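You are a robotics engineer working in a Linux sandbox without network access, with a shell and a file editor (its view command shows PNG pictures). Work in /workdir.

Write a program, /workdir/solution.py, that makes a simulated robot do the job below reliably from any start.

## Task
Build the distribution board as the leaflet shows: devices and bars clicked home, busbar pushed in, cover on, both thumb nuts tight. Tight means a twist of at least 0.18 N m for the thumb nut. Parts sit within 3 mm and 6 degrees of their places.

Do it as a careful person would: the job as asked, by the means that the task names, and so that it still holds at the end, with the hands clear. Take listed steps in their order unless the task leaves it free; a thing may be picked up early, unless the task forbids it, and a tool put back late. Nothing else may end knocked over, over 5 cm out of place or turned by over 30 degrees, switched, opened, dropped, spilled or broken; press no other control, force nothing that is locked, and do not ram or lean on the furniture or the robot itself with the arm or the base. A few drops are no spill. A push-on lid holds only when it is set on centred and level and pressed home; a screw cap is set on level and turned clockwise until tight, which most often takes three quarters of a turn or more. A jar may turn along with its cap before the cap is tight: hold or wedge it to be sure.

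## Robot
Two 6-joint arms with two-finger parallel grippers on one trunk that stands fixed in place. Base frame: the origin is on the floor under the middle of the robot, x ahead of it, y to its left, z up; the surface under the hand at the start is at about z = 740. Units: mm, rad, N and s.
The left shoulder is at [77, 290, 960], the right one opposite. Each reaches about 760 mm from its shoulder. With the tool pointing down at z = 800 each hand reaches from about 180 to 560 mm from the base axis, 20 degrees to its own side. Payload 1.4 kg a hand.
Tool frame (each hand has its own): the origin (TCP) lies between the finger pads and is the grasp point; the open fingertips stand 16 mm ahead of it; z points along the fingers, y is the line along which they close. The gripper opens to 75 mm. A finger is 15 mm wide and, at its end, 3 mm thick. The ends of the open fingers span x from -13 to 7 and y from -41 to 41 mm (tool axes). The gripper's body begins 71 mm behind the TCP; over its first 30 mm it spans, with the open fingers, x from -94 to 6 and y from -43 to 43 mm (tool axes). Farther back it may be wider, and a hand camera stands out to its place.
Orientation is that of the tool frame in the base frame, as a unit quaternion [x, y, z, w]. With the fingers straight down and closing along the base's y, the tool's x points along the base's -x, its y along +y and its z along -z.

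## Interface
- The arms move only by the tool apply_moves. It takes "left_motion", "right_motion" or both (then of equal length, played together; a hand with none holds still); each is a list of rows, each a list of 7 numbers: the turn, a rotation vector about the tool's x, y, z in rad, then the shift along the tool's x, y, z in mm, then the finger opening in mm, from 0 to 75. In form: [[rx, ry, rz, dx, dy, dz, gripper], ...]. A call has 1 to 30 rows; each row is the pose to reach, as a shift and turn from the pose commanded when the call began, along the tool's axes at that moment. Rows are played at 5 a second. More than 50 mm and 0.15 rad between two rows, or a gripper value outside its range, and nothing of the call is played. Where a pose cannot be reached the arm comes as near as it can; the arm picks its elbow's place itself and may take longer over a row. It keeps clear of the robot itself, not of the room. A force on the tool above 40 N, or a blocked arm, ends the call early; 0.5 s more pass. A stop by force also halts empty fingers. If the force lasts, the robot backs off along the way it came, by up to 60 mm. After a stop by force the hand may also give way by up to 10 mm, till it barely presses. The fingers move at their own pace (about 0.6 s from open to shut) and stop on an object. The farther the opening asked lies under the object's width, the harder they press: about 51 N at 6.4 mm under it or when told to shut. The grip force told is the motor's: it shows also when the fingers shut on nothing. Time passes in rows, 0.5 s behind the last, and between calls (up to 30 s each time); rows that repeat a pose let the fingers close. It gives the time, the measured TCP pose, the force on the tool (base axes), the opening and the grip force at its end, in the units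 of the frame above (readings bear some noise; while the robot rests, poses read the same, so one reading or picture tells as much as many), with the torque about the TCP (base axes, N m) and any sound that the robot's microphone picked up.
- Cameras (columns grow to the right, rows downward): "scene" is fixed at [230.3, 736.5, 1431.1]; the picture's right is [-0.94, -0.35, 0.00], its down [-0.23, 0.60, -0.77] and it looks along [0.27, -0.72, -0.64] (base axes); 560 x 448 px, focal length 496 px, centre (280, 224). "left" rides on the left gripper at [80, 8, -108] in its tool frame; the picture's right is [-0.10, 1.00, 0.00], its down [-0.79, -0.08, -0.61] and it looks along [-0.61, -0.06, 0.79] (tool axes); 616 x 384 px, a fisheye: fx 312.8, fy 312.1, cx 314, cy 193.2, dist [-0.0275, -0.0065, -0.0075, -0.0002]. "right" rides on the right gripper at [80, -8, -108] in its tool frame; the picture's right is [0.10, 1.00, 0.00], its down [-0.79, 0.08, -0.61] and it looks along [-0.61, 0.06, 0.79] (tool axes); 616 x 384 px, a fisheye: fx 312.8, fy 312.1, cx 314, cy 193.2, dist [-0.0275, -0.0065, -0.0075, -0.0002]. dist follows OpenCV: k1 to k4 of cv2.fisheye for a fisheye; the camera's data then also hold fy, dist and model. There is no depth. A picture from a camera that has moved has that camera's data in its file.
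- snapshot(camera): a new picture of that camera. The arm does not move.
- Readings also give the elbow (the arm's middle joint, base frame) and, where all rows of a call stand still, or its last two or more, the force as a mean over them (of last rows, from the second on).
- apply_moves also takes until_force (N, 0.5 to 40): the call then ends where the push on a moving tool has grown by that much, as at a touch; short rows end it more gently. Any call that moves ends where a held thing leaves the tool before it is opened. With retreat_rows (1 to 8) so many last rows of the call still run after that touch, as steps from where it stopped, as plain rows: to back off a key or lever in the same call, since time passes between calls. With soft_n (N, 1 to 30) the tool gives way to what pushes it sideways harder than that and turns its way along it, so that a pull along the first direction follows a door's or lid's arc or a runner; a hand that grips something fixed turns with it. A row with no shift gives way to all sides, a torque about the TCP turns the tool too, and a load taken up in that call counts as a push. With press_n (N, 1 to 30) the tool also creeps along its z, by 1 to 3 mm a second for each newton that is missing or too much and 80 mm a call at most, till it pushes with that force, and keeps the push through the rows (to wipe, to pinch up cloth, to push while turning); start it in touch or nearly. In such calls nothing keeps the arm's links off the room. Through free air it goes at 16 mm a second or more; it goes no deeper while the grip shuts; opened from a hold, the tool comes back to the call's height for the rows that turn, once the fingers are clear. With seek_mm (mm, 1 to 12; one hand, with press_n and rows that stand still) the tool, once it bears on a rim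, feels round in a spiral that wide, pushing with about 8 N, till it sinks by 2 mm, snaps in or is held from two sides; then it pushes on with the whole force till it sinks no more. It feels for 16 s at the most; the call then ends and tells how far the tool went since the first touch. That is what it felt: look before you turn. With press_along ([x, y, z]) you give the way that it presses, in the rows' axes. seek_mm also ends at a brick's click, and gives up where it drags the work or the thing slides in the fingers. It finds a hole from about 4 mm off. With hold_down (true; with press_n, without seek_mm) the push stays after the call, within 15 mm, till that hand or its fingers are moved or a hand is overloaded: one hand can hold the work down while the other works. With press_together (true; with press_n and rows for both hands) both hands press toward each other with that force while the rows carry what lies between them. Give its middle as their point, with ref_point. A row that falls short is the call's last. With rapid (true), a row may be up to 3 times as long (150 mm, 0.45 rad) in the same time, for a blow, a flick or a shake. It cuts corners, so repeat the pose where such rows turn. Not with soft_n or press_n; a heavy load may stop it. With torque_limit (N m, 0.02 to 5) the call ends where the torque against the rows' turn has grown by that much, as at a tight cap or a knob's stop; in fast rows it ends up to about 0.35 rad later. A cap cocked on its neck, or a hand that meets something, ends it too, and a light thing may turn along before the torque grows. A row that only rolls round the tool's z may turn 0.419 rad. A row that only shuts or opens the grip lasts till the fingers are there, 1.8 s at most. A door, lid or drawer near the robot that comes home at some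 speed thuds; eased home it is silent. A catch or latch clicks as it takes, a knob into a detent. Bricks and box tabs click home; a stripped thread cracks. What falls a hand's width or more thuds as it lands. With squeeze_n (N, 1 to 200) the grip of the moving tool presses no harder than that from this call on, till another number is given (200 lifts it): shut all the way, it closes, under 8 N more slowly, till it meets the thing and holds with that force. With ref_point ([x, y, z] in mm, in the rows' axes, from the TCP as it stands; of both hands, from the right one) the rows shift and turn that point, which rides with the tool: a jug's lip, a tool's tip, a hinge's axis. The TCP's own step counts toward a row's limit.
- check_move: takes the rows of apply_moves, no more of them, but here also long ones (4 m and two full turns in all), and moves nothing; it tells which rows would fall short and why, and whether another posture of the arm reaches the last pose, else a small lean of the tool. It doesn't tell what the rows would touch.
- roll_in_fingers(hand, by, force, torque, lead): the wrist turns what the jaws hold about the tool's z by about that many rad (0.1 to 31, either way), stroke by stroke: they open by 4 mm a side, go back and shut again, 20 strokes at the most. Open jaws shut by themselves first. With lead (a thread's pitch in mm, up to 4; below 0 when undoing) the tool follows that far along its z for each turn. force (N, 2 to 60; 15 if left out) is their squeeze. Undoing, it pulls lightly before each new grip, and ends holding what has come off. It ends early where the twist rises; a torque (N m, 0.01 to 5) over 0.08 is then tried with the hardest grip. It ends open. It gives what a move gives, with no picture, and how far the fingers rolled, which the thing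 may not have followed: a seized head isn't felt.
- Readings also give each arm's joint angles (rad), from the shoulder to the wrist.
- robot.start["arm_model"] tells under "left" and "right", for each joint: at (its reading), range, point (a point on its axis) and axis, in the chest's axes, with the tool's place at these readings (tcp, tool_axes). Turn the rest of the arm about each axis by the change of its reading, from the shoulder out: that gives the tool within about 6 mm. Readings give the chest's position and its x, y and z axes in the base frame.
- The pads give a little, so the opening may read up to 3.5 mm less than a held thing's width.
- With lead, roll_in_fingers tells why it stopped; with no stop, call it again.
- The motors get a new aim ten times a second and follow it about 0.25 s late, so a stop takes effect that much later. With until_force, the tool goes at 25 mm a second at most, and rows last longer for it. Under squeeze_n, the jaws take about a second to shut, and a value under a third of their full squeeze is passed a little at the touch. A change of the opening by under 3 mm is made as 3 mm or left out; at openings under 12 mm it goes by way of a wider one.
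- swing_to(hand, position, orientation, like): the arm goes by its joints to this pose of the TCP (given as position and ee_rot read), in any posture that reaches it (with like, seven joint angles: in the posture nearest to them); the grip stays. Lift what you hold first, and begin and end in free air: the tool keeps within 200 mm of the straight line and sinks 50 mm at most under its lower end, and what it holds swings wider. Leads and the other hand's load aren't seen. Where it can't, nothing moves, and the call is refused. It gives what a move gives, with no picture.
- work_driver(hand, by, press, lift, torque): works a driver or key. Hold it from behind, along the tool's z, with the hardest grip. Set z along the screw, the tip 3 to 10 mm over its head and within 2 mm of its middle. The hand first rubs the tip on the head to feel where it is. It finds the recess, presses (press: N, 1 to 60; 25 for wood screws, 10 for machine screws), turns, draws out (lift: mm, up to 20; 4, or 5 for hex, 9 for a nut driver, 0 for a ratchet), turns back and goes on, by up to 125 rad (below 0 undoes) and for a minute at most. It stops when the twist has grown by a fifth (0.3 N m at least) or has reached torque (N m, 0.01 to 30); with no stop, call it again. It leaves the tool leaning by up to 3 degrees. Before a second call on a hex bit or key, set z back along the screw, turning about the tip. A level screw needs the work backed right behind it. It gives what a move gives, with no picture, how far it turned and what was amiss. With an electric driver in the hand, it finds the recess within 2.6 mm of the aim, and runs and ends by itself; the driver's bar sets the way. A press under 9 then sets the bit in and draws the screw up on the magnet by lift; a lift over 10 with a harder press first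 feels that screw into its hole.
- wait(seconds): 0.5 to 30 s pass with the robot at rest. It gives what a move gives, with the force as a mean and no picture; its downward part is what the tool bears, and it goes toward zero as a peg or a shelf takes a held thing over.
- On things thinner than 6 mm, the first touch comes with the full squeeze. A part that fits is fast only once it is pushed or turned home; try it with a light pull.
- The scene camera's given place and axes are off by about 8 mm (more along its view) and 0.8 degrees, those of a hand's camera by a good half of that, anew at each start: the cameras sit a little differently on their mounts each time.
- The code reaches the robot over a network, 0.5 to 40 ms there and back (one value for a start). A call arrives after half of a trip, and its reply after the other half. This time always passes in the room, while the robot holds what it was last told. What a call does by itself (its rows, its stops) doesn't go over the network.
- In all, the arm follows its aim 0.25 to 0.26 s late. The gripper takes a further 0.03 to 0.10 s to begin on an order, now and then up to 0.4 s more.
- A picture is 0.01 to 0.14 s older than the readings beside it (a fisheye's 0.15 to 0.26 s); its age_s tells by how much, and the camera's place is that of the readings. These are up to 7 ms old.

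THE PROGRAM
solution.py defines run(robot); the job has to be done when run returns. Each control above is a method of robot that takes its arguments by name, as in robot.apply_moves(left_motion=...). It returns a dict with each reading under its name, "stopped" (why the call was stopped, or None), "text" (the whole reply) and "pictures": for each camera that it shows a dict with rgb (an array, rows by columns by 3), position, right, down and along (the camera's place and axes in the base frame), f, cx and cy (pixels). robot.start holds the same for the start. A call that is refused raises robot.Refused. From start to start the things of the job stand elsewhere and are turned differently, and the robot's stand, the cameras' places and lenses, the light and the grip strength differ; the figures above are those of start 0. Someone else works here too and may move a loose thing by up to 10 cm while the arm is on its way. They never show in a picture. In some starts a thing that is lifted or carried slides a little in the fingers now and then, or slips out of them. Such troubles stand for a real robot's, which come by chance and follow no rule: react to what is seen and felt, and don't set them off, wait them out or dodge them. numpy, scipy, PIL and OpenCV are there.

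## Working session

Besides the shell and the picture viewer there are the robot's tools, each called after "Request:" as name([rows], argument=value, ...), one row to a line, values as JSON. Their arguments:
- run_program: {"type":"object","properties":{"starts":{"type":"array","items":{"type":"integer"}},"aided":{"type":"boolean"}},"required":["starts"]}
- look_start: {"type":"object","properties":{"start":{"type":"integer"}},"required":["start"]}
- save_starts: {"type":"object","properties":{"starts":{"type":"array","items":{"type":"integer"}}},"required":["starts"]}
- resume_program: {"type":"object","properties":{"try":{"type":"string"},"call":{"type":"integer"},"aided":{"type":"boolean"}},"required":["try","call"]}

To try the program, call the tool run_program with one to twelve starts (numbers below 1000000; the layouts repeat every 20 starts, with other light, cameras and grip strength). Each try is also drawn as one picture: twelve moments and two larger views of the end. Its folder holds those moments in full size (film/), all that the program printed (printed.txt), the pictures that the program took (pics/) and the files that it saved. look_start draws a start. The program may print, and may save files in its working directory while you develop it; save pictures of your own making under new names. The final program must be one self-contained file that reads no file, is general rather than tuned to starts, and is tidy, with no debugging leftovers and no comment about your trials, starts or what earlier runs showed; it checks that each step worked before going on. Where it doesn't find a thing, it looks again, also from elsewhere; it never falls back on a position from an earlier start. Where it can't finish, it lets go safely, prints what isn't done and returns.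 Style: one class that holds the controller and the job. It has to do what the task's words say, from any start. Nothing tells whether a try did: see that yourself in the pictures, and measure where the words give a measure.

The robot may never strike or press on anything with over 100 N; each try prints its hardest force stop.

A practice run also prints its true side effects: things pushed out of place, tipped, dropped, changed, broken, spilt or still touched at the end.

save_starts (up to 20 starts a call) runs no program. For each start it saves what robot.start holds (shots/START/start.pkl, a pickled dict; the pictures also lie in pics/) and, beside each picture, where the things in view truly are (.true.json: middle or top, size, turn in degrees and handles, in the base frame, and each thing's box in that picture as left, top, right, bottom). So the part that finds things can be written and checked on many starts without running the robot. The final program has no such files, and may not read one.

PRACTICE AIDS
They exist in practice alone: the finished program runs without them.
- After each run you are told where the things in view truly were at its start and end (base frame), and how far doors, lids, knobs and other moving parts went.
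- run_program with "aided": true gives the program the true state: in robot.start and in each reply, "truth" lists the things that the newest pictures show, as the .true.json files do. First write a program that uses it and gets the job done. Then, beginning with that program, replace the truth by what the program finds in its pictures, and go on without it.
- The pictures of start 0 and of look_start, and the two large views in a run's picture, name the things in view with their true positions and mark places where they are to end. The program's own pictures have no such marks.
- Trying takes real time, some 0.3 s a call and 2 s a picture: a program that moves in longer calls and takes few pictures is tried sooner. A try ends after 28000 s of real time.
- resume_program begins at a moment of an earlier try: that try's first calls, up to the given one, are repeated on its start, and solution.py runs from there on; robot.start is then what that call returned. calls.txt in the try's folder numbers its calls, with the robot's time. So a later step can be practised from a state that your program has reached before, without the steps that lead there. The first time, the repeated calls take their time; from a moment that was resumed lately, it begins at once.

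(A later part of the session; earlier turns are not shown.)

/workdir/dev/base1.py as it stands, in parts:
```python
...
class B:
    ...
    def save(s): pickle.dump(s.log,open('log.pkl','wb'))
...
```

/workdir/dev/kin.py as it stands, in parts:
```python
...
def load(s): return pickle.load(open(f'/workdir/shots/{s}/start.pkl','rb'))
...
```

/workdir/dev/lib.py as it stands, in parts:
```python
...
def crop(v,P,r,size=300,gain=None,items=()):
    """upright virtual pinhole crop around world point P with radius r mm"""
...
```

Request:
run_program(starts=[324,325,326,327,328,329,330,331,332,333,334,335])

```text
start 324: the program ran to its end; ended at 2149 s after 1563 calls; force stops 0; side effects: none; picture: runs/046_start324/film.png
truly, at the start (base frame, mm): comb busbar middle [616.0, -75.0, 747.0], turned 90.0 degrees; board cover middle [474.0, -458.0, 751.0], turned 18.0 degrees; main switch middle [298.0, 58.0, 758.0], turned -174.0 degrees; earth leakage breaker middle [639.0, 382.0, 758.0], turned 172.0 degrees; circuit breaker middle [598.0, 172.0, 777.0], turned -89.0 degrees; circuit breaker middle [601.0, 120.0, 777.0], turned -71.0 degrees; circuit breaker middle [476.0, 187.0, 777.0], turned -100.0 degrees; circuit breaker middle [351.0, 262.0, 777.0], turned -82.0 degrees; circuit breaker middle [330.0, 217.0, 777.0], turned -89.0 degrees; circuit breaker middle [497.0, 124.0, 777.0], turned -124.0 degrees; arrester socket middle [261.0, -148.0, 749.0], turned -134.0 degrees; end stop middle [343.0, -139.0, 745.0], turned 11.0 degrees; arrester cartridge middle [520.0, -292.0, 747.0], turned 100.0 degrees; neutral bar middle [645.0, -289.0, 747.0], turned 164.0 degrees; earth bar middle [616.0, 225.0, 747.0], turned 171.0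 degrees; thumb nut middle [560.0, -243.0, 746.0], turned 14.0 degrees
truly, at the end (base frame, mm): comb busbar middle [448.0, -93.0, 776.0], turned -90.0 degrees; board cover middle [494.0, -80.0, 809.0], turned -90.0 degrees; main switch middle [495.0, 6.0, 788.0], turned -90.0 degrees; earth leakage breaker middle [495.0, -30.0, 788.0], turned -90.0 degrees; circuit breaker middle [495.0, -57.0, 788.0], turned -90.0 degrees; circuit breaker middle [495.0, -111.0, 788.0], turned -90.0 degrees; circuit breaker middle [495.0, -147.0, 788.0], turned -90.0 degrees; circuit breaker middle [495.0, -75.0, 788.0], turned -90.0 degrees; circuit breaker middle [495.0, -129.0, 788.0], turned -90.0 degrees; circuit breaker middle [495.0, -93.0, 788.0], turned -90.0 degrees; arrester socket middle [495.0, -165.0, 782.0], turned -90.0 degrees; end stop middle [495.0, -179.0, 768.0], turned -90.0 degrees; arrester cartridge middle [495.0, -165.0, 813.0], turned -91.0 degrees; thumb nut middle [495.0, 52.0, 807.0], turned -89.0 degrees; thumb nut middle [495.0, -212.0, 807.0], turned 47.0 degrees

start 325: the program ran to its end; ended at 1973 s after 1421 calls; force stops 0; side effects: none; picture: runs/046_start325/film.png
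truly, at the start (base frame, mm): comb busbar middle [330.0, -195.0, 747.0], turned -178.0 degrees; board cover middle [550.0, -487.0, 751.0], turned -169.0 degrees; main switch middle [263.0, 238.0, 758.0], turned -148.0 degrees; earth leakage breaker middle [334.0, 378.0, 758.0], turned 95.0 degrees; circuit breaker middle [541.0, 323.0, 777.0], turned -67.0 degrees; circuit breaker middle [496.0, 123.0, 777.0], turned -105.0 degrees; circuit breaker middle [376.0, 164.0, 777.0], turned -58.0 degrees; circuit breaker middle [518.0, 191.0, 777.0], turned -84.0 degrees; circuit breaker middle [437.0, 237.0, 777.0], turned -105.0 degrees; circuit breaker middle [621.0, 207.0, 777.0], turned -88.0 degrees; arrester socket middle [716.0, -308.0, 749.0], turned 174.0 degrees; end stop middle [313.0, -378.0, 745.0], turned -116.0 degrees; arrester cartridge middle [321.0, -85.0, 747.0], turned 64.0 degrees; neutral bar middle [633.0, 107.0, 747.0], turned 93.0 degrees; earth bar middle [627.0, 283.0, 747.0], turned 86.0 degrees; thumb nut middle [633.0, -180.0, 746.0], turned -66.0 degrees
truly, at the end (base frame, mm): comb busbar middle [448.0, -93.0, 776.0], turned -90.0 degrees; board cover middle [496.0, -81.0, 809.0], turned -90.0 degrees; main switch middle [495.0, 6.0, 788.0], turned -91.0 degrees; earth leakage breaker middle [495.0, -30.0, 788.0], turned -90.0 degrees; circuit breaker middle [495.0, -57.0, 788.0], turned -90.0 degrees; circuit breaker middle [495.0, -111.0, 788.0], turned -90.0 degrees; circuit breaker middle [495.0, -93.0, 788.0], turned -90.0 degrees; circuit breaker middle [495.0, -75.0, 788.0], turned -90.0 degrees; circuit breaker middle [495.0, -129.0, 788.0], turned -90.0 degrees; circuit breaker middle [495.0, -147.0, 788.0], turned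 -90.0 degrees; arrester socket middle [495.0, -165.0, 782.0], turned -90.0 degrees; arrester cartridge middle [495.0, -165.0, 813.0], turned -90.0 degrees; thumb nut middle [495.0, -212.0, 807.0], turned -140.0 degrees; thumb nut middle [495.0, 52.0, 807.0], turned -25.0 degrees; folded orange t-shirt middle [-33.0, 639.0, 769.0], turned 1.0 degrees

start 326: the program ran to its end; ended at 1768 s after 1376 calls; force stops 0; side effects: none; picture: runs/046_start326/film.png
truly, at the start (base frame, mm): comb busbar middle [624.0, -80.0, 747.0], turned 86.0 degrees; board cover middle [632.0, -418.0, 751.0], turned -12.0 degrees; main switch middle [506.0, 442.0, 758.0], turned 59.0 degrees; earth leakage breaker middle [666.0, 278.0, 758.0], turned -36.0 degrees; circuit breaker middle [454.0, 365.0, 777.0], turned -92.0 degrees; circuit breaker middle [556.0, 160.0, 777.0], turned -114.0 degrees; circuit breaker middle [353.0, 220.0, 777.0], turned -68.0 degrees; circuit breaker middle [531.0, 325.0, 777.0], turned -83.0 degrees; circuit breaker middle [369.0, 269.0, 777.0], turned -94.0 degrees; circuit breaker middle [479.0, 266.0, 777.0], turned -102.0 degrees; arrester socket middle [319.0, 30.0, 749.0], turned 96.0 degrees; end stop middle [325.0, -217.0, 745.0], turned -167.0 degrees; arrester cartridge middle [353.0, -115.0, 747.0], turned -177.0 degrees; neutral bar middle [608.0, -245.0, 747.0], turned -1.0 degrees; earth bar middle [470.0, 190.0, 747.0], turned 48.0 degrees; thumb nut middle [686.0, -286.0, 746.0], turned -170.0 degrees
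truly, at the end (base frame, mm): comb busbar middle [448.0, -43.0, 776.0], turned -90.0 degrees; board cover middle [495.0, -31.0, 809.0], turned -90.0 degrees; main switch middle [495.0, 56.0, 788.0], turned -90.0 degrees; earth leakage breaker middle [495.0, 20.0, 788.0], turned -90.0 degrees; circuit breaker middle [495.0, -7.0, 788.0], turned -90.0 degrees; circuit breaker middle [495.0, -61.0, 788.0], turned -90.0 degrees; circuit breaker middle [495.0, -97.0, 788.0], turned -90.0 degrees; circuit breaker middle [495.0, -25.0, 788.0], turned -90.0 degrees; circuit breaker middle [495.0, -79.0, 788.0], turned -90.0 degrees; circuit breaker middle [495.0, -43.0, 788.0], turned -90.0 degrees; arrester socket middle [495.0, -115.0, 782.0], turned -90.0 degrees; arrester cartridge middle [495.0, -116.0, 813.0], turned -90.0 degrees; thumb nut middle [495.0, -162.0, 807.0], turned 126.0 degrees; thumb nut middle [495.0, 102.0, 807.0], turned 152.0 degrees

start 327: the program ran to its end; ended at 1672 s after 1292 calls; force stops 0; side effects: none; picture: runs/046_start327/film.png
truly, at the start (base frame, mm): comb busbar middle [635.0, 104.0, 747.0], turned 99.0 degrees; board cover middle [633.0, -331.0, 751.0], turned 34.0 degrees; main switch middle [334.0, 1.0, 758.0], turned 176.0 degrees; earth leakage breaker middle [444.0, 489.0, 758.0], turned -161.0 degrees; circuit breaker middle [579.0, 407.0, 777.0], turned -108.0 degrees; circuit breaker middle [465.0, 236.0, 777.0], turned -87.0 degrees; circuit breaker middle [570.0, 256.0, 777.0], turned -65.0 degrees; circuit breaker middle [352.0, 306.0, 777.0], turned -68.0 degrees; circuit breaker middle [335.0, 242.0, 777.0], turned -94.0 degrees; circuit breaker middle [442.0, 325.0, 777.0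], turned -127.0 degrees; arrester socket middle [337.0, -170.0, 749.0], turned 120.0 degrees; end stop middle [329.0, -89.0, 745.0], turned 21.0 degrees; arrester cartridge middle [338.0, -280.0, 747.0], turned 64.0 degrees; neutral bar middle [649.0, -145.0, 747.0], turned -29.0 degrees; earth bar middle [328.0, 111.0, 747.0], turned 14.0 degrees; thumb nut middle [498.0, -158.0, 746.0], turned -129.0 degrees
truly, at the end (base frame, mm): comb busbar middle [448.0, 6.0, 776.0], turned -90.0 degrees; board cover middle [496.0, 21.0, 809.0], turned -90.0 degrees; main switch middle [495.0, 106.0, 788.0], turned -90.0 degrees; earth leakage breaker middle [495.0, 70.0, 788.0], turned -90.0 degrees; circuit breaker middle [495.0, 43.0, 788.0], turned -90.0 degrees; circuit breaker middle [495.0, 25.0, 788.0], turned -90.0 degrees; circuit breaker middle [495.0, 7.0, 788.0], turned -90.0 degrees; circuit breaker middle [495.0, -11.0, 788.0], turned -90.0 degrees; circuit breaker middle [495.0, -29.0, 788.0], turned -90.0 degrees; circuit breaker middle [495.0, -47.0, 788.0], turned -89.0 degrees; arrester socket middle [495.0, -65.0, 782.0], turned -90.0 degrees; end stop middle [495.0, -79.0, 768.0], turned -90.0 degrees; arrester cartridge middle [495.0, -65.0, 813.0], turned -90.0 degrees; thumb nut middle [495.0, -112.0, 807.0], turned -108.0 degrees; thumb nut middle [495.0, 152.0, 807.0], turned 90.0 degrees

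start 328: the program ran to its end; ended at 1693 s after 1307 calls; force stops 0; side effects: none; picture: runs/046_start328/film.png
truly, at the start (base frame, mm): comb busbar middle [626.0, -170.0, 747.0], turned -97.0 degrees; board cover middle [585.0, -380.0, 751.0], turned -4.0 degrees; main switch middle [432.0, 438.0, 758.0], turned 68.0 degrees; earth leakage breaker middle [250.0, 282.0, 758.0], turned -107.0 degrees; circuit breaker middle [572.0, 353.0, 777.0], turned -116.0 degrees; circuit breaker middle [538.0, 153.0, 777.0], turned -87.0 degrees; circuit breaker middle [431.0, 169.0, 777.0], turned -92.0 degrees; circuit breaker middle [468.0, 351.0, 777.0], turned -81.0 degrees; circuit breaker middle [452.0, 262.0, 777.0], turned -90.0 degrees; circuit breaker middle [529.0, 215.0, 777.0], turned -90.0 degrees; arrester socket middle [242.0, -88.0, 749.0], turned -113.0 degrees; end stop middle [330.0, 74.0, 745.0], turned -8.0 degrees; arrester cartridge middle [308.0, 1.0, 747.0], turned 136.0 degrees; neutral bar middle [470.0, -215.0, 747.0], turned 18.0 degrees; earth bar middle [621.0, -2.0, 747.0], turned -89.0 degrees; thumb nut middle [386.0, -254.0, 746.0], turned 36.0 degrees
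truly, at the end (base frame, mm): comb busbar middle [448.0, -41.0, 776.0], turned -90.0 degrees; board cover middle [495.0, -31.0, 809.0], turned -90.0 degrees; main switch middle [495.0, 56.0, 788.0], turned -90.0 degrees; earth leakage breaker middle [495.0, 20.0, 788.0], turned -90.0 degrees; circuit breaker middle [495.0, -7.0, 788.0], turned -90.0 degrees; circuit breaker middle [495.0, -25.0, 788.0], turned -90.0 degrees; circuit breaker middle [495.0, -97.0, 788.0], turned -90.0 degrees; circuit breaker middle [495.0, -61.0, 788.0], turned -90.0 degrees; circuit breaker middle [495.0, -79.0, 788.0], turned -90.0 degrees; circuit breaker middle [495.0, -43.0, 788.0], turned -90.0 degrees; arrester socket middle [495.0, -115.0, 782.0], turned -90.0 degrees; arrester cartridge middle [495.0, -115.0, 813.0], turned -90.0 degrees; thumb nut middle [495.0, 102.0, 807.0], turned -153.0 degrees; thumb nut middle [495.0, -162.0, 807.0], turned 73.0 degrees

start 329: the program ran to its end; ended at 1514 s after 1146 calls; force stops 0; side effects: none; picture: runs/046_start329/film.png
truly, at the start (base frame, mm): comb busbar middle [625.0, -40.0, 747.0], turned 96.0 degrees; board cover middle [506.0, -412.0, 751.0], turned 8.0 degrees; main switch middle [361.0, 163.0, 777.0], turned -81.0 degrees; earth leakage breaker middle [575.0, 216.0, 777.0], turned -85.0 degrees; circuit breaker middle [568.0, 328.0, 777.0], turned -82.0 degrees; circuit breaker middle [568.0, 165.0, 777.0], turned -84.0 degrees; circuit breaker middle [407.0, 215.0, 777.0], turned -84.0 degrees; circuit breaker middle [451.0, 376.0, 777.0], turned -63.0 degrees; circuit breaker middle [384.0, 314.0, 777.0], turned -81.0 degrees; circuit breaker middle [532.0, 281.0, 777.0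], turned -95.0 degrees; arrester socket middle [324.0, 37.0, 749.0], turned 24.0 degrees; end stop middle [554.0, -232.0, 745.0], turned -98.0 degrees; arrester cartridge middle [737.0, -283.0, 747.0], turned 35.0 degrees; neutral bar middle [511.0, -294.0, 747.0], turned -172.0 degrees; earth bar middle [652.0, 310.0, 747.0], turned 13.0 degrees; thumb nut middle [315.0, -131.0, 746.0], turned -113.0 degrees
truly, at the end (base frame, mm): comb busbar middle [448.0, -43.0, 776.0], turned -90.0 degrees; board cover middle [495.0, -29.0, 809.0], turned -90.0 degrees; main switch middle [495.0, 56.0, 788.0], turned -90.0 degrees; earth leakage breaker middle [495.0, 20.0, 788.0], turned -90.0 degrees; circuit breaker middle [495.0, -7.0, 788.0], turned -90.0 degrees; circuit breaker middle [495.0, -25.0, 788.0], turned -90.0 degrees; circuit breaker middle [495.0, -97.0, 788.0], turned -90.0 degrees; circuit breaker middle [495.0, -61.0, 788.0], turned -90.0 degrees; circuit breaker middle [495.0, -79.0, 788.0], turned -90.0 degrees; circuit breaker middle [495.0, -43.0, 788.0], turned -90.0 degrees; arrester socket middle [495.0, -115.0, 782.0], turned -90.0 degrees; end stop middle [495.0, -129.0, 768.0], turned -90.0 degrees; arrester cartridge middle [495.0, -115.0, 813.0], turned -90.0 degrees; thumb nut middle [495.0, 102.0, 807.0], turned -36.0 degrees; thumb nut middle [495.0, -162.0, 807.0], turned -86.0 degrees; folded orange t-shirt middle [-33.0, 689.0, 769.0], turned 1.0 degrees

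start 330: the program ran to its end; ended at 1607 s after 1220 calls; force stops 0; side effects: none; picture: runs/046_start330/film.png
truly, at the start (base frame, mm): comb busbar middle [625.0, -110.0, 747.0], turned 80.0 degrees; board cover middle [555.0, -367.0, 751.0], turned 0.0 degrees; main switch middle [562.0, 438.0, 758.0], turned -178.0 degrees; earth leakage breaker middle [587.0, 221.0, 777.0], turned -87.0 degrees; circuit breaker middle [581.0, 325.0, 777.0], turned -110.0 degrees; circuit breaker middle [590.0, 150.0, 777.0], turned -97.0 degrees; circuit breaker middle [405.0, 197.0, 777.0], turned -76.0 degrees; circuit breaker middle [419.0, 376.0, 777.0], turned -115.0 degrees; circuit breaker middle [462.0, 320.0, 777.0], turned -92.0 degrees; circuit breaker middle [459.0, 271.0, 777.0], turned -82.0 degrees; arrester socket middle [332.0, -153.0, 749.0], turned -123.0 degrees; end stop middle [422.0, -463.0, 745.0], turned -165.0 degrees; arrester cartridge middle [523.0, -254.0, 747.0], turned 58.0 degrees; neutral bar middle [342.0, -329.0, 747.0], turned -68.0 degrees; earth bar middle [320.0, 73.0, 747.0], turned -139.0 degrees; thumb nut middle [349.0, -11.0, 746.0], turned 53.0 degrees
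truly, at the end (base frame, mm): comb busbar middle [448.0, -45.0, 776.0], turned -90.0 degrees; board cover middle [495.0, -31.0, 809.0], turned -90.0 degrees; main switch middle [495.0, 56.0, 788.0], turned -90.0 degrees; earth leakage breaker middle [495.0, 20.0, 788.0], turned -90.0 degrees; circuit breaker middle [495.0, -7.0, 788.0], turned -90.0 degrees; circuit breaker middle [495.0, -61.0, 788.0], turned -90.0 degrees; circuit breaker middle [495.0, -97.0, 788.0], turned -90.0 degrees; circuit breaker middle [495.0, -25.0, 788.0], turned -90.0 degrees; circuit breaker middle [495.0, -79.0, 788.0], turned -90.0 degrees; circuit breaker middle [495.0, -43.0, 788.0], turned -90.0 degrees; arrester socket middle [495.0, -115.0, 782.0], turned -91.0 degrees; arrester cartridge middle [495.0, -115.0, 813.0], turned -90.0 degrees; thumb nut middle [495.0, 102.0, 807.0], turned 66.0 degrees; thumb nut middle [495.0, -162.0, 807.0], turned -116.0 degrees

start 331: the program ran to its end; ended at 2074 s after 1542 calls; force stops 1, the hardest at 40 N; side effects: none; picture: runs/046_start331/film.png
truly, at the start (base frame, mm): comb busbar middle [661.0, -84.0, 747.0], turned 91.0 degrees; board cover middle [656.0, -487.0, 751.0], turned 0.0 degrees; main switch middle [533.0, 364.0, 758.0], turned 118.0 degrees; earth leakage breaker middle [709.0, 340.0, 758.0], turned -179.0 degrees; circuit breaker middle [627.0, 269.0, 777.0], turned -92.0 degrees; circuit breaker middle [604.0, 161.0, 777.0], turned -82.0 degrees; circuit breaker middle [480.0, 153.0, 777.0], turned -99.0 degrees; circuit breaker middle [369.0, 209.0, 777.0], turned -91.0 degrees; circuit breaker middle [473.0, 219.0, 777.0], turned -93.0 degrees; circuit breaker middle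 [529.0, 278.0, 777.0], turned -104.0 degrees; arrester socket middle [418.0, -82.0, 749.0], turned -168.0 degrees; end stop middle [385.0, 62.0, 745.0], turned 62.0 degrees; arrester cartridge middle [456.0, -323.0, 747.0], turned 5.0 degrees; neutral bar middle [629.0, -267.0, 747.0], turned -156.0 degrees; earth bar middle [292.0, 120.0, 747.0], turned -91.0 degrees; thumb nut middle [347.0, -200.0, 746.0], turned 179.0 degrees
truly, at the end (base frame, mm): comb busbar middle [498.0, -94.0, 776.0], turned -90.0 degrees; board cover middle [545.0, -81.0, 809.0], turned -90.0 degrees; main switch middle [545.0, 6.0, 788.0], turned -90.0 degrees; earth leakage breaker middle [545.0, -30.0, 788.0], turned -90.0 degrees; circuit breaker middle [545.0, -57.0, 788.0], turned -90.0 degrees; circuit breaker middle [545.0, -111.0, 788.0], turned -90.0 degrees; circuit breaker middle [545.0, -93.0, 788.0], turned -90.0 degrees; circuit breaker middle [545.0, -75.0, 788.0], turned -90.0 degrees; circuit breaker middle [545.0, -129.0, 788.0], turned -89.0 degrees; circuit breaker middle [545.0, -147.0, 788.0], turned -90.0 degrees; arrester socket middle [545.0, -165.0, 782.0], turned -90.0 degrees; end stop middle [545.0, -179.0, 768.0], turned -90.0 degrees; arrester cartridge middle [545.0, -165.0, 813.0], turned -90.0 degrees; thumb nut middle [545.0, -212.0, 807.0], turned 123.0 degrees; thumb nut middle [545.0, 52.0, 807.0], turned 90.0 degrees

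start 332: the program ran to its end; ended at 2203 s after 1593 calls; force stops 0; side effects: none; picture: runs/046_start332/film.png
truly, at the start (base frame, mm): comb busbar middle [638.0, -38.0, 747.0], turned -99.0 degrees; board cover middle [619.0, -477.0, 751.0], turned -13.0 degrees; main switch middle [670.0, 149.0, 758.0], turned -36.0 degrees; earth leakage breaker middle [548.0, 127.0, 777.0], turned -85.0 degrees; circuit breaker middle [441.0, 268.0, 777.0], turned -82.0 degrees; circuit breaker middle [495.0, 73.0, 777.0], turned -96.0 degrees; circuit breaker middle [451.0, 127.0, 777.0], turned -97.0 degrees; circuit breaker middle [347.0, 188.0, 777.0], turned -92.0 degrees; circuit breaker middle [439.0, 186.0, 777.0], turned -60.0 degrees; circuit breaker middle [630.0, 63.0, 777.0], turned -76.0 degrees; arrester socket middle [366.0, -186.0, 749.0], turned 108.0 degrees; end stop middle [634.0, -284.0, 745.0], turned 118.0 degrees; arrester cartridge middle [363.0, -98.0, 747.0], turned 3.0 degrees; neutral bar middle [626.0, -196.0, 747.0], turned 59.0 degrees; earth bar middle [302.0, -46.0, 747.0], turned -173.0 degrees; thumb nut middle [568.0, -334.0, 746.0], turned 52.0 degrees
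truly, at the end (base frame, mm): comb busbar middle [448.0, -142.0, 776.0], turned -90.0 degrees; board cover middle [496.0, -131.0, 809.0], turned -90.0 degrees; main switch middle [495.0, -44.0, 788.0], turned -90.0 degrees; earth leakage breaker middle [495.0, -80.0, 788.0], turned -90.0 degrees; circuit breaker middle [495.0, -107.0, 788.0], turned -90.0 degrees; circuit breaker middle [495.0, -125.0, 788.0], turned -90.0 degrees; circuit breaker middle [495.0, -143.0, 788.0], turned -90.0 degrees; circuit breaker middle [495.0, -161.0, 788.0], turned -90.0 degrees; circuit breaker middle [495.0, -179.0, 788.0], turned -90.0 degrees; circuit breaker middle [495.0, -197.0, 788.0], turned -90.0 degrees; arrester socket middle [495.0, -215.0, 782.0], turned -90.0 degrees; end stop middle [495.0, -229.0, 768.0], turned -90.0 degrees; arrester cartridge middle [495.0, -215.0, 813.0], turned -91.0 degrees; earth bar middle [559.0, -185.0, 759.0], turned -90.0 degrees; thumb nut middle [495.0, -262.0, 807.0], turned -14.0 degrees; thumb nut middle [495.0, 2.0, 807.0], turned 15.0 degrees

start 333: the program ran to its end; ended at 1564 s after 1161 calls; force stops 0; side effects: none; picture: runs/046_start333/film.png
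truly, at the start (base frame, mm): comb busbar middle [616.0, 151.0, 747.0], turned 108.0 degrees; board cover middle [638.0, -362.0, 751.0], turned 159.0 degrees; main switch middle [298.0, -68.0, 758.0], turned -31.0 degrees; earth leakage breaker middle [481.0, 505.0, 758.0], turned 81.0 degrees; circuit breaker middle [612.0, 381.0, 777.0], turned -90.0 degrees; circuit breaker middle [522.0, 244.0, 777.0], turned -87.0 degrees; circuit breaker middle [318.0, 151.0, 777.0], turned -114.0 degrees; circuit breaker middle [499.0, 412.0, 777.0], turned -105.0 degrees; circuit breaker middle [408.0, 259.0, 777.0], turned -55.0 degrees; circuit breaker middle [440.0, 331.0, 777.0], turned -111.0 degrees; arrester socket middle [338.0, 48.0, 749.0], turned -34.0 degrees; end stop middle [611.0, -184.0, 745.0], turned -112.0 degrees; arrester cartridge middle [293.0, -243.0, 747.0], turned -177.0 degrees; neutral bar middle [490.0, -223.0, 747.0], turned -3.0 degrees; earth bar middle [601.0, 308.0, 747.0], turned 180.0 degrees; thumb nut middle [267.0, -157.0, 746.0], turned -124.0 degrees
truly, at the end (base frame, mm): comb busbar middle [448.0, 6.0, 776.0], turned -90.0 degrees; board cover middle [495.0, 19.0, 809.0], turned -90.0 degrees; main switch middle [495.0, 106.0, 788.0], turned -90.0 degrees; earth leakage breaker middle [495.0, 70.0, 788.0], turned -90.0 degrees; circuit breaker middle [495.0, 43.0, 788.0], turned -90.0 degrees; circuit breaker middle [495.0, 25.0, 788.0], turned -90.0 degrees; circuit breaker middle [495.0, 7.0, 788.0], turned -90.0 degrees; circuit breaker middle [495.0, -11.0, 788.0], turned -90.0 degrees; circuit breaker middle [495.0, -29.0, 788.0], turned -90.0 degrees; circuit breaker middle [495.0, -47.0, 788.0], turned -90.0 degrees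; arrester socket middle [495.0, -65.0, 782.0], turned -90.0 degrees; end stop middle [495.0, -79.0, 768.0], turned -90.0 degrees; arrester cartridge middle [495.0, -65.0, 813.0], turned -90.0 degrees; thumb nut middle [495.0, 152.0, 807.0], turned -119.0 degrees; thumb nut middle [495.0, -112.0, 807.0], turned 179.0 degrees

start 334: the program ran to its end; ended at 1854 s after 1408 calls; force stops 0; side effects: none; picture: runs/046_start334/film.png
truly, at the start (base frame, mm): comb busbar middle [668.0, 24.0, 747.0], turned 93.0 degrees; board cover middle [456.0, -391.0, 751.0], turned 6.0 degrees; main switch middle [649.0, 227.0, 758.0], turned 17.0 degrees; earth leakage breaker middle [465.0, 508.0, 758.0], turned 62.0 degrees; circuit breaker middle [660.0, 337.0, 777.0], turned -89.0 degrees; circuit breaker middle [512.0, 229.0, 777.0], turned -68.0 degrees; circuit breaker middle [330.0, 249.0, 777.0], turned -106.0 degrees; circuit breaker middle [552.0, 401.0, 777.0], turned -124.0 degrees; circuit breaker middle [464.0, 308.0, 777.0], turned -86.0 degrees; circuit breaker middle [542.0, 347.0, 777.0], turned -89.0 degrees; arrester socket middle [304.0, -7.0, 749.0], turned -88.0 degrees; end stop middle [387.0, -84.0, 745.0], turned -177.0 degrees; arrester cartridge middle [460.0, -254.0, 747.0], turned 131.0 degrees; neutral bar middle [317.0, -156.0, 747.0], turned 29.0 degrees; earth bar middle [385.0, 76.0, 747.0], turned 85.0 degrees; thumb nut middle [276.0, -96.0, 746.0], turned -130.0 degrees
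truly, at the end (base frame, mm): comb busbar middle [448.0, 8.0, 776.0], turned -90.0 degrees; board cover middle [496.0, 19.0, 809.0], turned -90.0 degrees; main switch middle [495.0, 106.0, 788.0], turned -90.0 degrees; earth leakage breaker middle [495.0, 70.0, 788.0], turned -91.0 degrees; circuit breaker middle [495.0, 43.0, 788.0], turned -90.0 degrees; circuit breaker middle [495.0, 25.0, 788.0], turned -90.0 degrees; circuit breaker middle [495.0, -47.0, 788.0], turned -90.0 degrees; circuit breaker middle [495.0, -11.0, 788.0], turned -90.0 degrees; circuit breaker middle [495.0, -29.0, 788.0], turned -90.0 degrees; circuit breaker middle [495.0, 7.0, 788.0], turned -90.0 degrees; arrester socket middle [495.0, -65.0, 782.0], turned -90.0 degrees; end stop middle [495.0, -79.0, 768.0], turned -90.0 degrees; arrester cartridge middle [495.0, -65.0, 813.0], turned -90.0 degrees; thumb nut middle [495.0, 152.0, 807.0], turned -147.0 degrees; thumb nut middle [495.0, -112.0, 807.0], turned -53.0 degrees; folded orange t-shirt middle [-33.0, 739.0, 769.0], turned 1.0 degrees

start 335: the program ran to its end; ended at 1793 s after 1350 calls; force stops 0; side effects: none; picture: runs/046_start335/film.png
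truly, at the start (base frame, mm): comb busbar middle [619.0, 12.0, 747.0], turned 91.0 degrees; board cover middle [539.0, -370.0, 751.0], turned -153.0 degrees; main switch middle [345.0, 327.0, 758.0], turned -80.0 degrees; earth leakage breaker middle [330.0, 115.0, 758.0], turned -87.0 degrees; circuit breaker middle [593.0, 419.0, 777.0], turned -73.0 degrees; circuit breaker middle [560.0, 242.0, 777.0], turned -89.0 degrees; circuit breaker middle [366.0, 225.0, 777.0], turned -112.0 degrees; circuit breaker middle [391.0, 408.0, 777.0], turned -71.0 degrees; circuit breaker middle [510.0, 280.0, 777.0], turned -88.0 degrees; circuit breaker middle [455.0, 340.0, 777.0], turned -109.0 degrees; arrester socket middle [289.0, -74.0, 749.0], turned -80.0 degrees; end stop middle [456.0, -186.0, 745.0], turned 38.0 degrees; arrester cartridge middle [665.0, -19.0, 747.0], turned 174.0 degrees; neutral bar middle [360.0, 19.0, 747.0], turned -101.0 degrees; earth bar middle [483.0, 427.0, 747.0], turned -129.0 degrees; thumb nut middle [708.0, -182.0, 746.0], turned 163.0 degrees
truly, at the end (base frame, mm): comb busbar middle [448.0, 8.0, 776.0], turned -90.0 degrees; board cover middle [495.0, 21.0, 809.0], turned -90.0 degrees; main switch middle [495.0, 106.0, 788.0], turned -90.0 degrees; earth leakage breaker middle [495.0, 70.0, 788.0], turned -90.0 degrees; circuit breaker middle [495.0, 43.0, 788.0], turned -90.0 degrees; circuit breaker middle [495.0, 25.0, 788.0], turned -90.0 degrees; circuit breaker middle [495.0, 7.0, 788.0], turned -90.0 degrees; circuit breaker middle [495.0, -11.0, 788.0], turned -90.0 degrees; circuit breaker middle [495.0, -29.0, 788.0], turned -90.0 degrees; circuit breaker middle [495.0, -47.0, 788.0], turned -90.0 degrees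; arrester socket middle [495.0, -65.0, 782.0], turned -90.0 degrees; end stop middle [495.0, -79.0, 768.0], turned -90.0 degrees; arrester cartridge middle [495.0, -65.0, 813.0], turned -91.0 degrees; thumb nut middle [495.0, -112.0, 807.0], turned -173.0 degrees; thumb nut middle [495.0, 152.0, 807.0], turned 177.0 degrees
```

```bash
cd /workdir; ls runs/046_start324 runs/046_start324/film; wc -c runs/046_start3*/printed.txt; ls runs/046_start324/pics | wc -l; ls runs/046_start324/pics | tail -5; head -5 runs/046_start324/calls.txt; tail -5 runs/046_start324/calls.txt
```

```text
runs/046_start324:
calls.txt
film
film.png
pics
printed.txt
solution.py

runs/046_start324/film:
00_0s.png
01_52s.png
02_101s.png
03_195s.png
04_318s.png
05_504s.png
06_774s.png
07_1015s.png
08_1249s.png
09_1459s.png
10_1804s.png
11_2149s.png
0 runs/046_start324/printed.txt
0 runs/046_start325/printed.txt
0 runs/046_start326/printed.txt
0 runs/046_start327/printed.txt
0 runs/046_start328/printed.txt
0 runs/046_start329/printed.txt
0 runs/046_start330/printed.txt
0 runs/046_start331/printed.txt
0 runs/046_start332/printed.txt
0 runs/046_start333/printed.txt
0 runs/046_start334/printed.txt
0 runs/046_start335/printed.txt
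0 total
358
990_right.png
993_right.json
993_right.png
997_right.json
997_right.png
1 2.4 s apply_moves
2 3.1 s apply_moves
3 4.7 s apply_moves
4 5.8 s apply_moves
5 6.6 s apply_moves
1559 2142.7 s apply_moves
1560 2143.5 s apply_moves
1561 2144.6 s apply_moves
1562 2146.0 s apply_moves
1563 2149.0 s apply_moves
```

View /workdir/runs/046_start331/film.png

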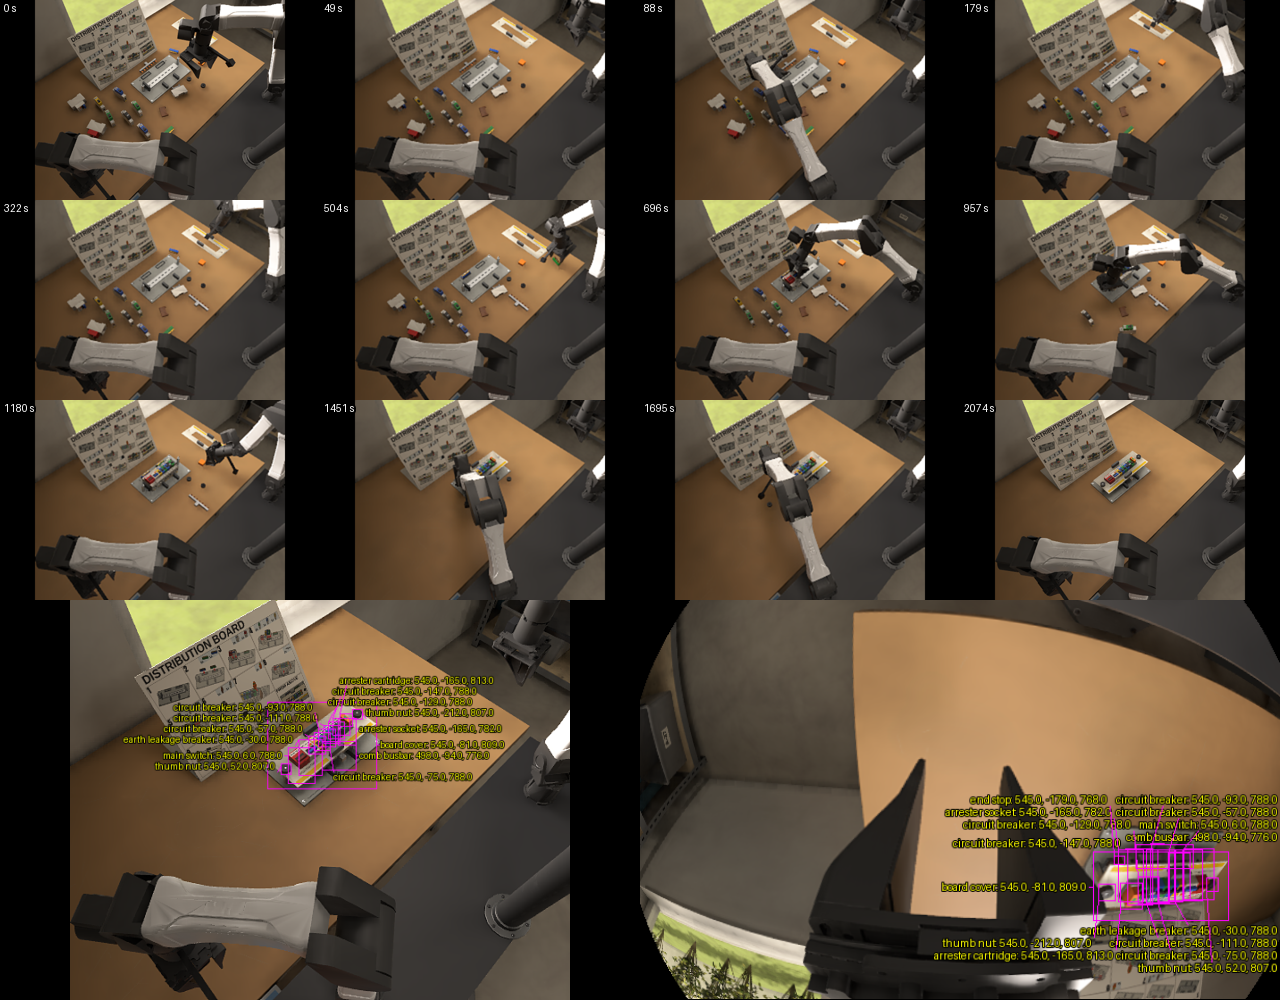

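```bash
cd /workdir; cat > dev/ends.py <<'E'
import sys,glob,os,json,numpy as np
from PIL import Image,ImageDraw
run=sys.argv[1]
dirs=sorted(glob.glob('runs/%s_start*'%run))
W,H=462,288
M=Image.new('RGB',(W*3,H*4))
for k,d in enumerate(dirs[:12]):
    ps=sorted([p for p in glob.glob(d+'/pics/*.png') if 'scene' not in p],key=lambda p:int(os.path.basename(p).split('_')[0]))
    im=Image.open(ps[int(sys.argv[2])]).convert('RGB').resize((W,H),Image.LANCZOS)
    ImageDraw.Draw(im).text((4,4),d[-3:],fill=(255,255,0))
    M.paste(im,(k%3*W,k//3*H))
M.save('tmp/ends.png')
E
python dev/ends.py 046 -1; ls runs/046_start324/pics | sort -n | tail -30 | tr '\n' ' '; cat runs/046_start324/pics/997_right.json | head -c 600
```

```text
1243_left.json 1243_left.png 1246_left.json 1246_left.png 1259_left.json 1259_left.png 1278_left.json 1278_left.png 1282_right.json 1282_right.png 1292_right.json 1292_right.png 1303_right.json 1303_right.png 1314_right.json 1314_right.png 1337_right.json 1337_right.png 1342_right.json 1342_right.png 1353_right.json 1353_right.png 1362_left.json 1362_left.png 1374_left.json 1374_left.png 1493_right.json 1493_right.png 1504_right.json 1504_right.png {"position": [403.0, -32.7, 941.7], "right": [-0.9428, -0.3076, -0.1288], "down": [-0.2616, 0.4425, 0.8578], "along": [-0.2069, 0.8424, -0.4976], "f": 312.8, "cx": 314.0, "cy": 193.2, "fy": 312.1, "dist": [-0.0275, -0.0065, -0.0075, -0.0002], "model": "fisheye", "age_s": 0.21}
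```

View /workdir/tmp/ends.png

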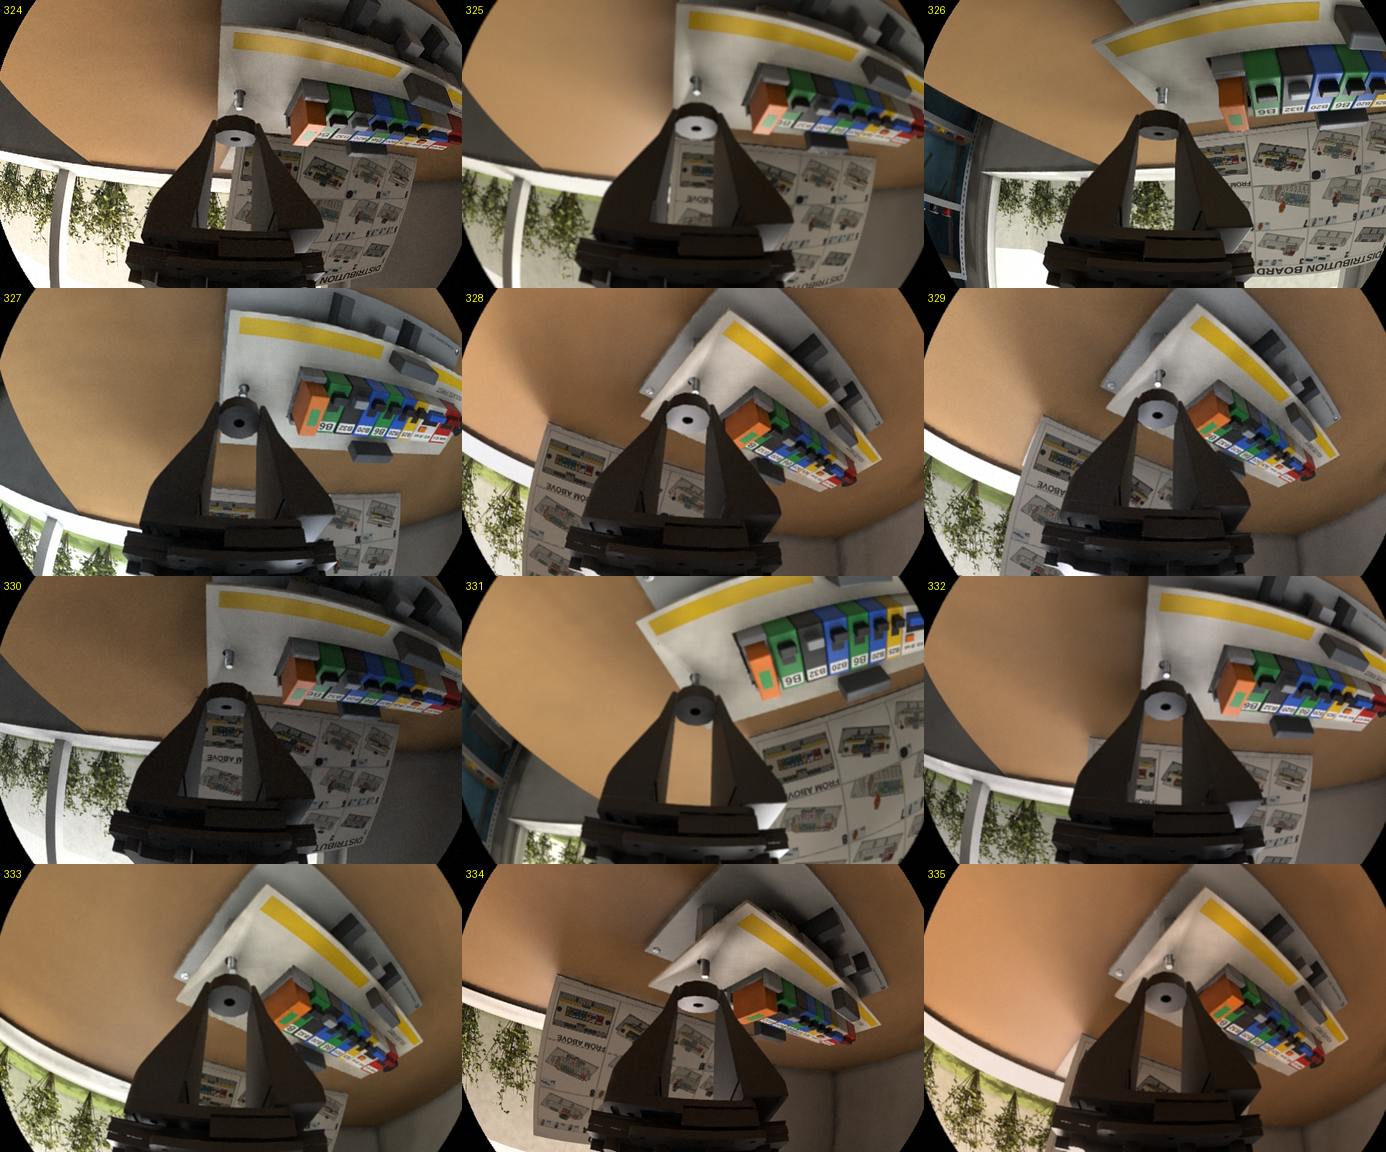

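```bash
cd /workdir; cat > dev/bars.py <<'E'
import sys,glob,os,json,numpy as np,cv2
from PIL import Image,ImageDraw
run=sys.argv[1]
BY={0:-80,1:None}
ys=dict(zip(map(int,sys.argv[2].split(',')),map(int,sys.argv[3].split(','))))
dirs=sorted(glob.glob('runs/%s_start*'%run))
W,H=462,260
M=Image.new('RGB',(W*3,H*4))
for k,d in enumerate(dirs[:12]):
    s=int(d.split('start')[1]); by=ys[s]-86; bx=545 if s%20==11 else 495
    n=len(open(d+'/calls.txt').readlines())
    best=None
    for p in glob.glob(d+'/pics/*.json'):
        c=int(os.path.basename(p).split('_')[0])
        if 'scene' in p or not .33*n<c<.72*n: continue
        j=json.load(open(p)); R=np.array([j['right'],j['down'],j['along']]); o=np.array(j['position'])
        P=np.array([[bx+64,by+y,765] for y in(-100,-55,0,55,100)],float); q=(P-o)@R.T
        ang=np.degrees(np.arccos(q[:,2]/np.linalg.norm(q,axis=1)))
        th=np.radians(ang); u=314+312*th*q[:,0]/np.hypot(q[:,0],q[:,1]); v=193+312*th*q[:,1]/np.hypot(q[:,0],q[:,1])
        inside=((u>0)&(u<616)&(v>0)&(v<384)&~((abs(u-314)<(v-120)*.8)&(v>150))).mean()
        slope=(bx+64-o[0])/(o[2]-765)
        sc=inside-max(slope-.3,0)*2-np.linalg.norm(P[2]-o)/1500
        if best is None or sc>best[0]: best=(sc,p,c,n)
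    im=Image.open(best[1][:-4]+'png').convert('RGB').resize((W,288),Image.LANCZOS).crop((0,0,W,H))
    ImageDraw.Draw(im).text((4,4),'%d call %d/%d'%(s,best[2],best[3]),fill=(255,255,0))
    M.paste(im,(k%3*W,k//3*H))
M.save('tmp/bars.png')
E
python dev/bars.py 046 324,325,326,327,328,329,330,331,332,333,334,335 6,6,56,106,56,56,56,6,-44,106,106,106
```

```text
(no output)
```

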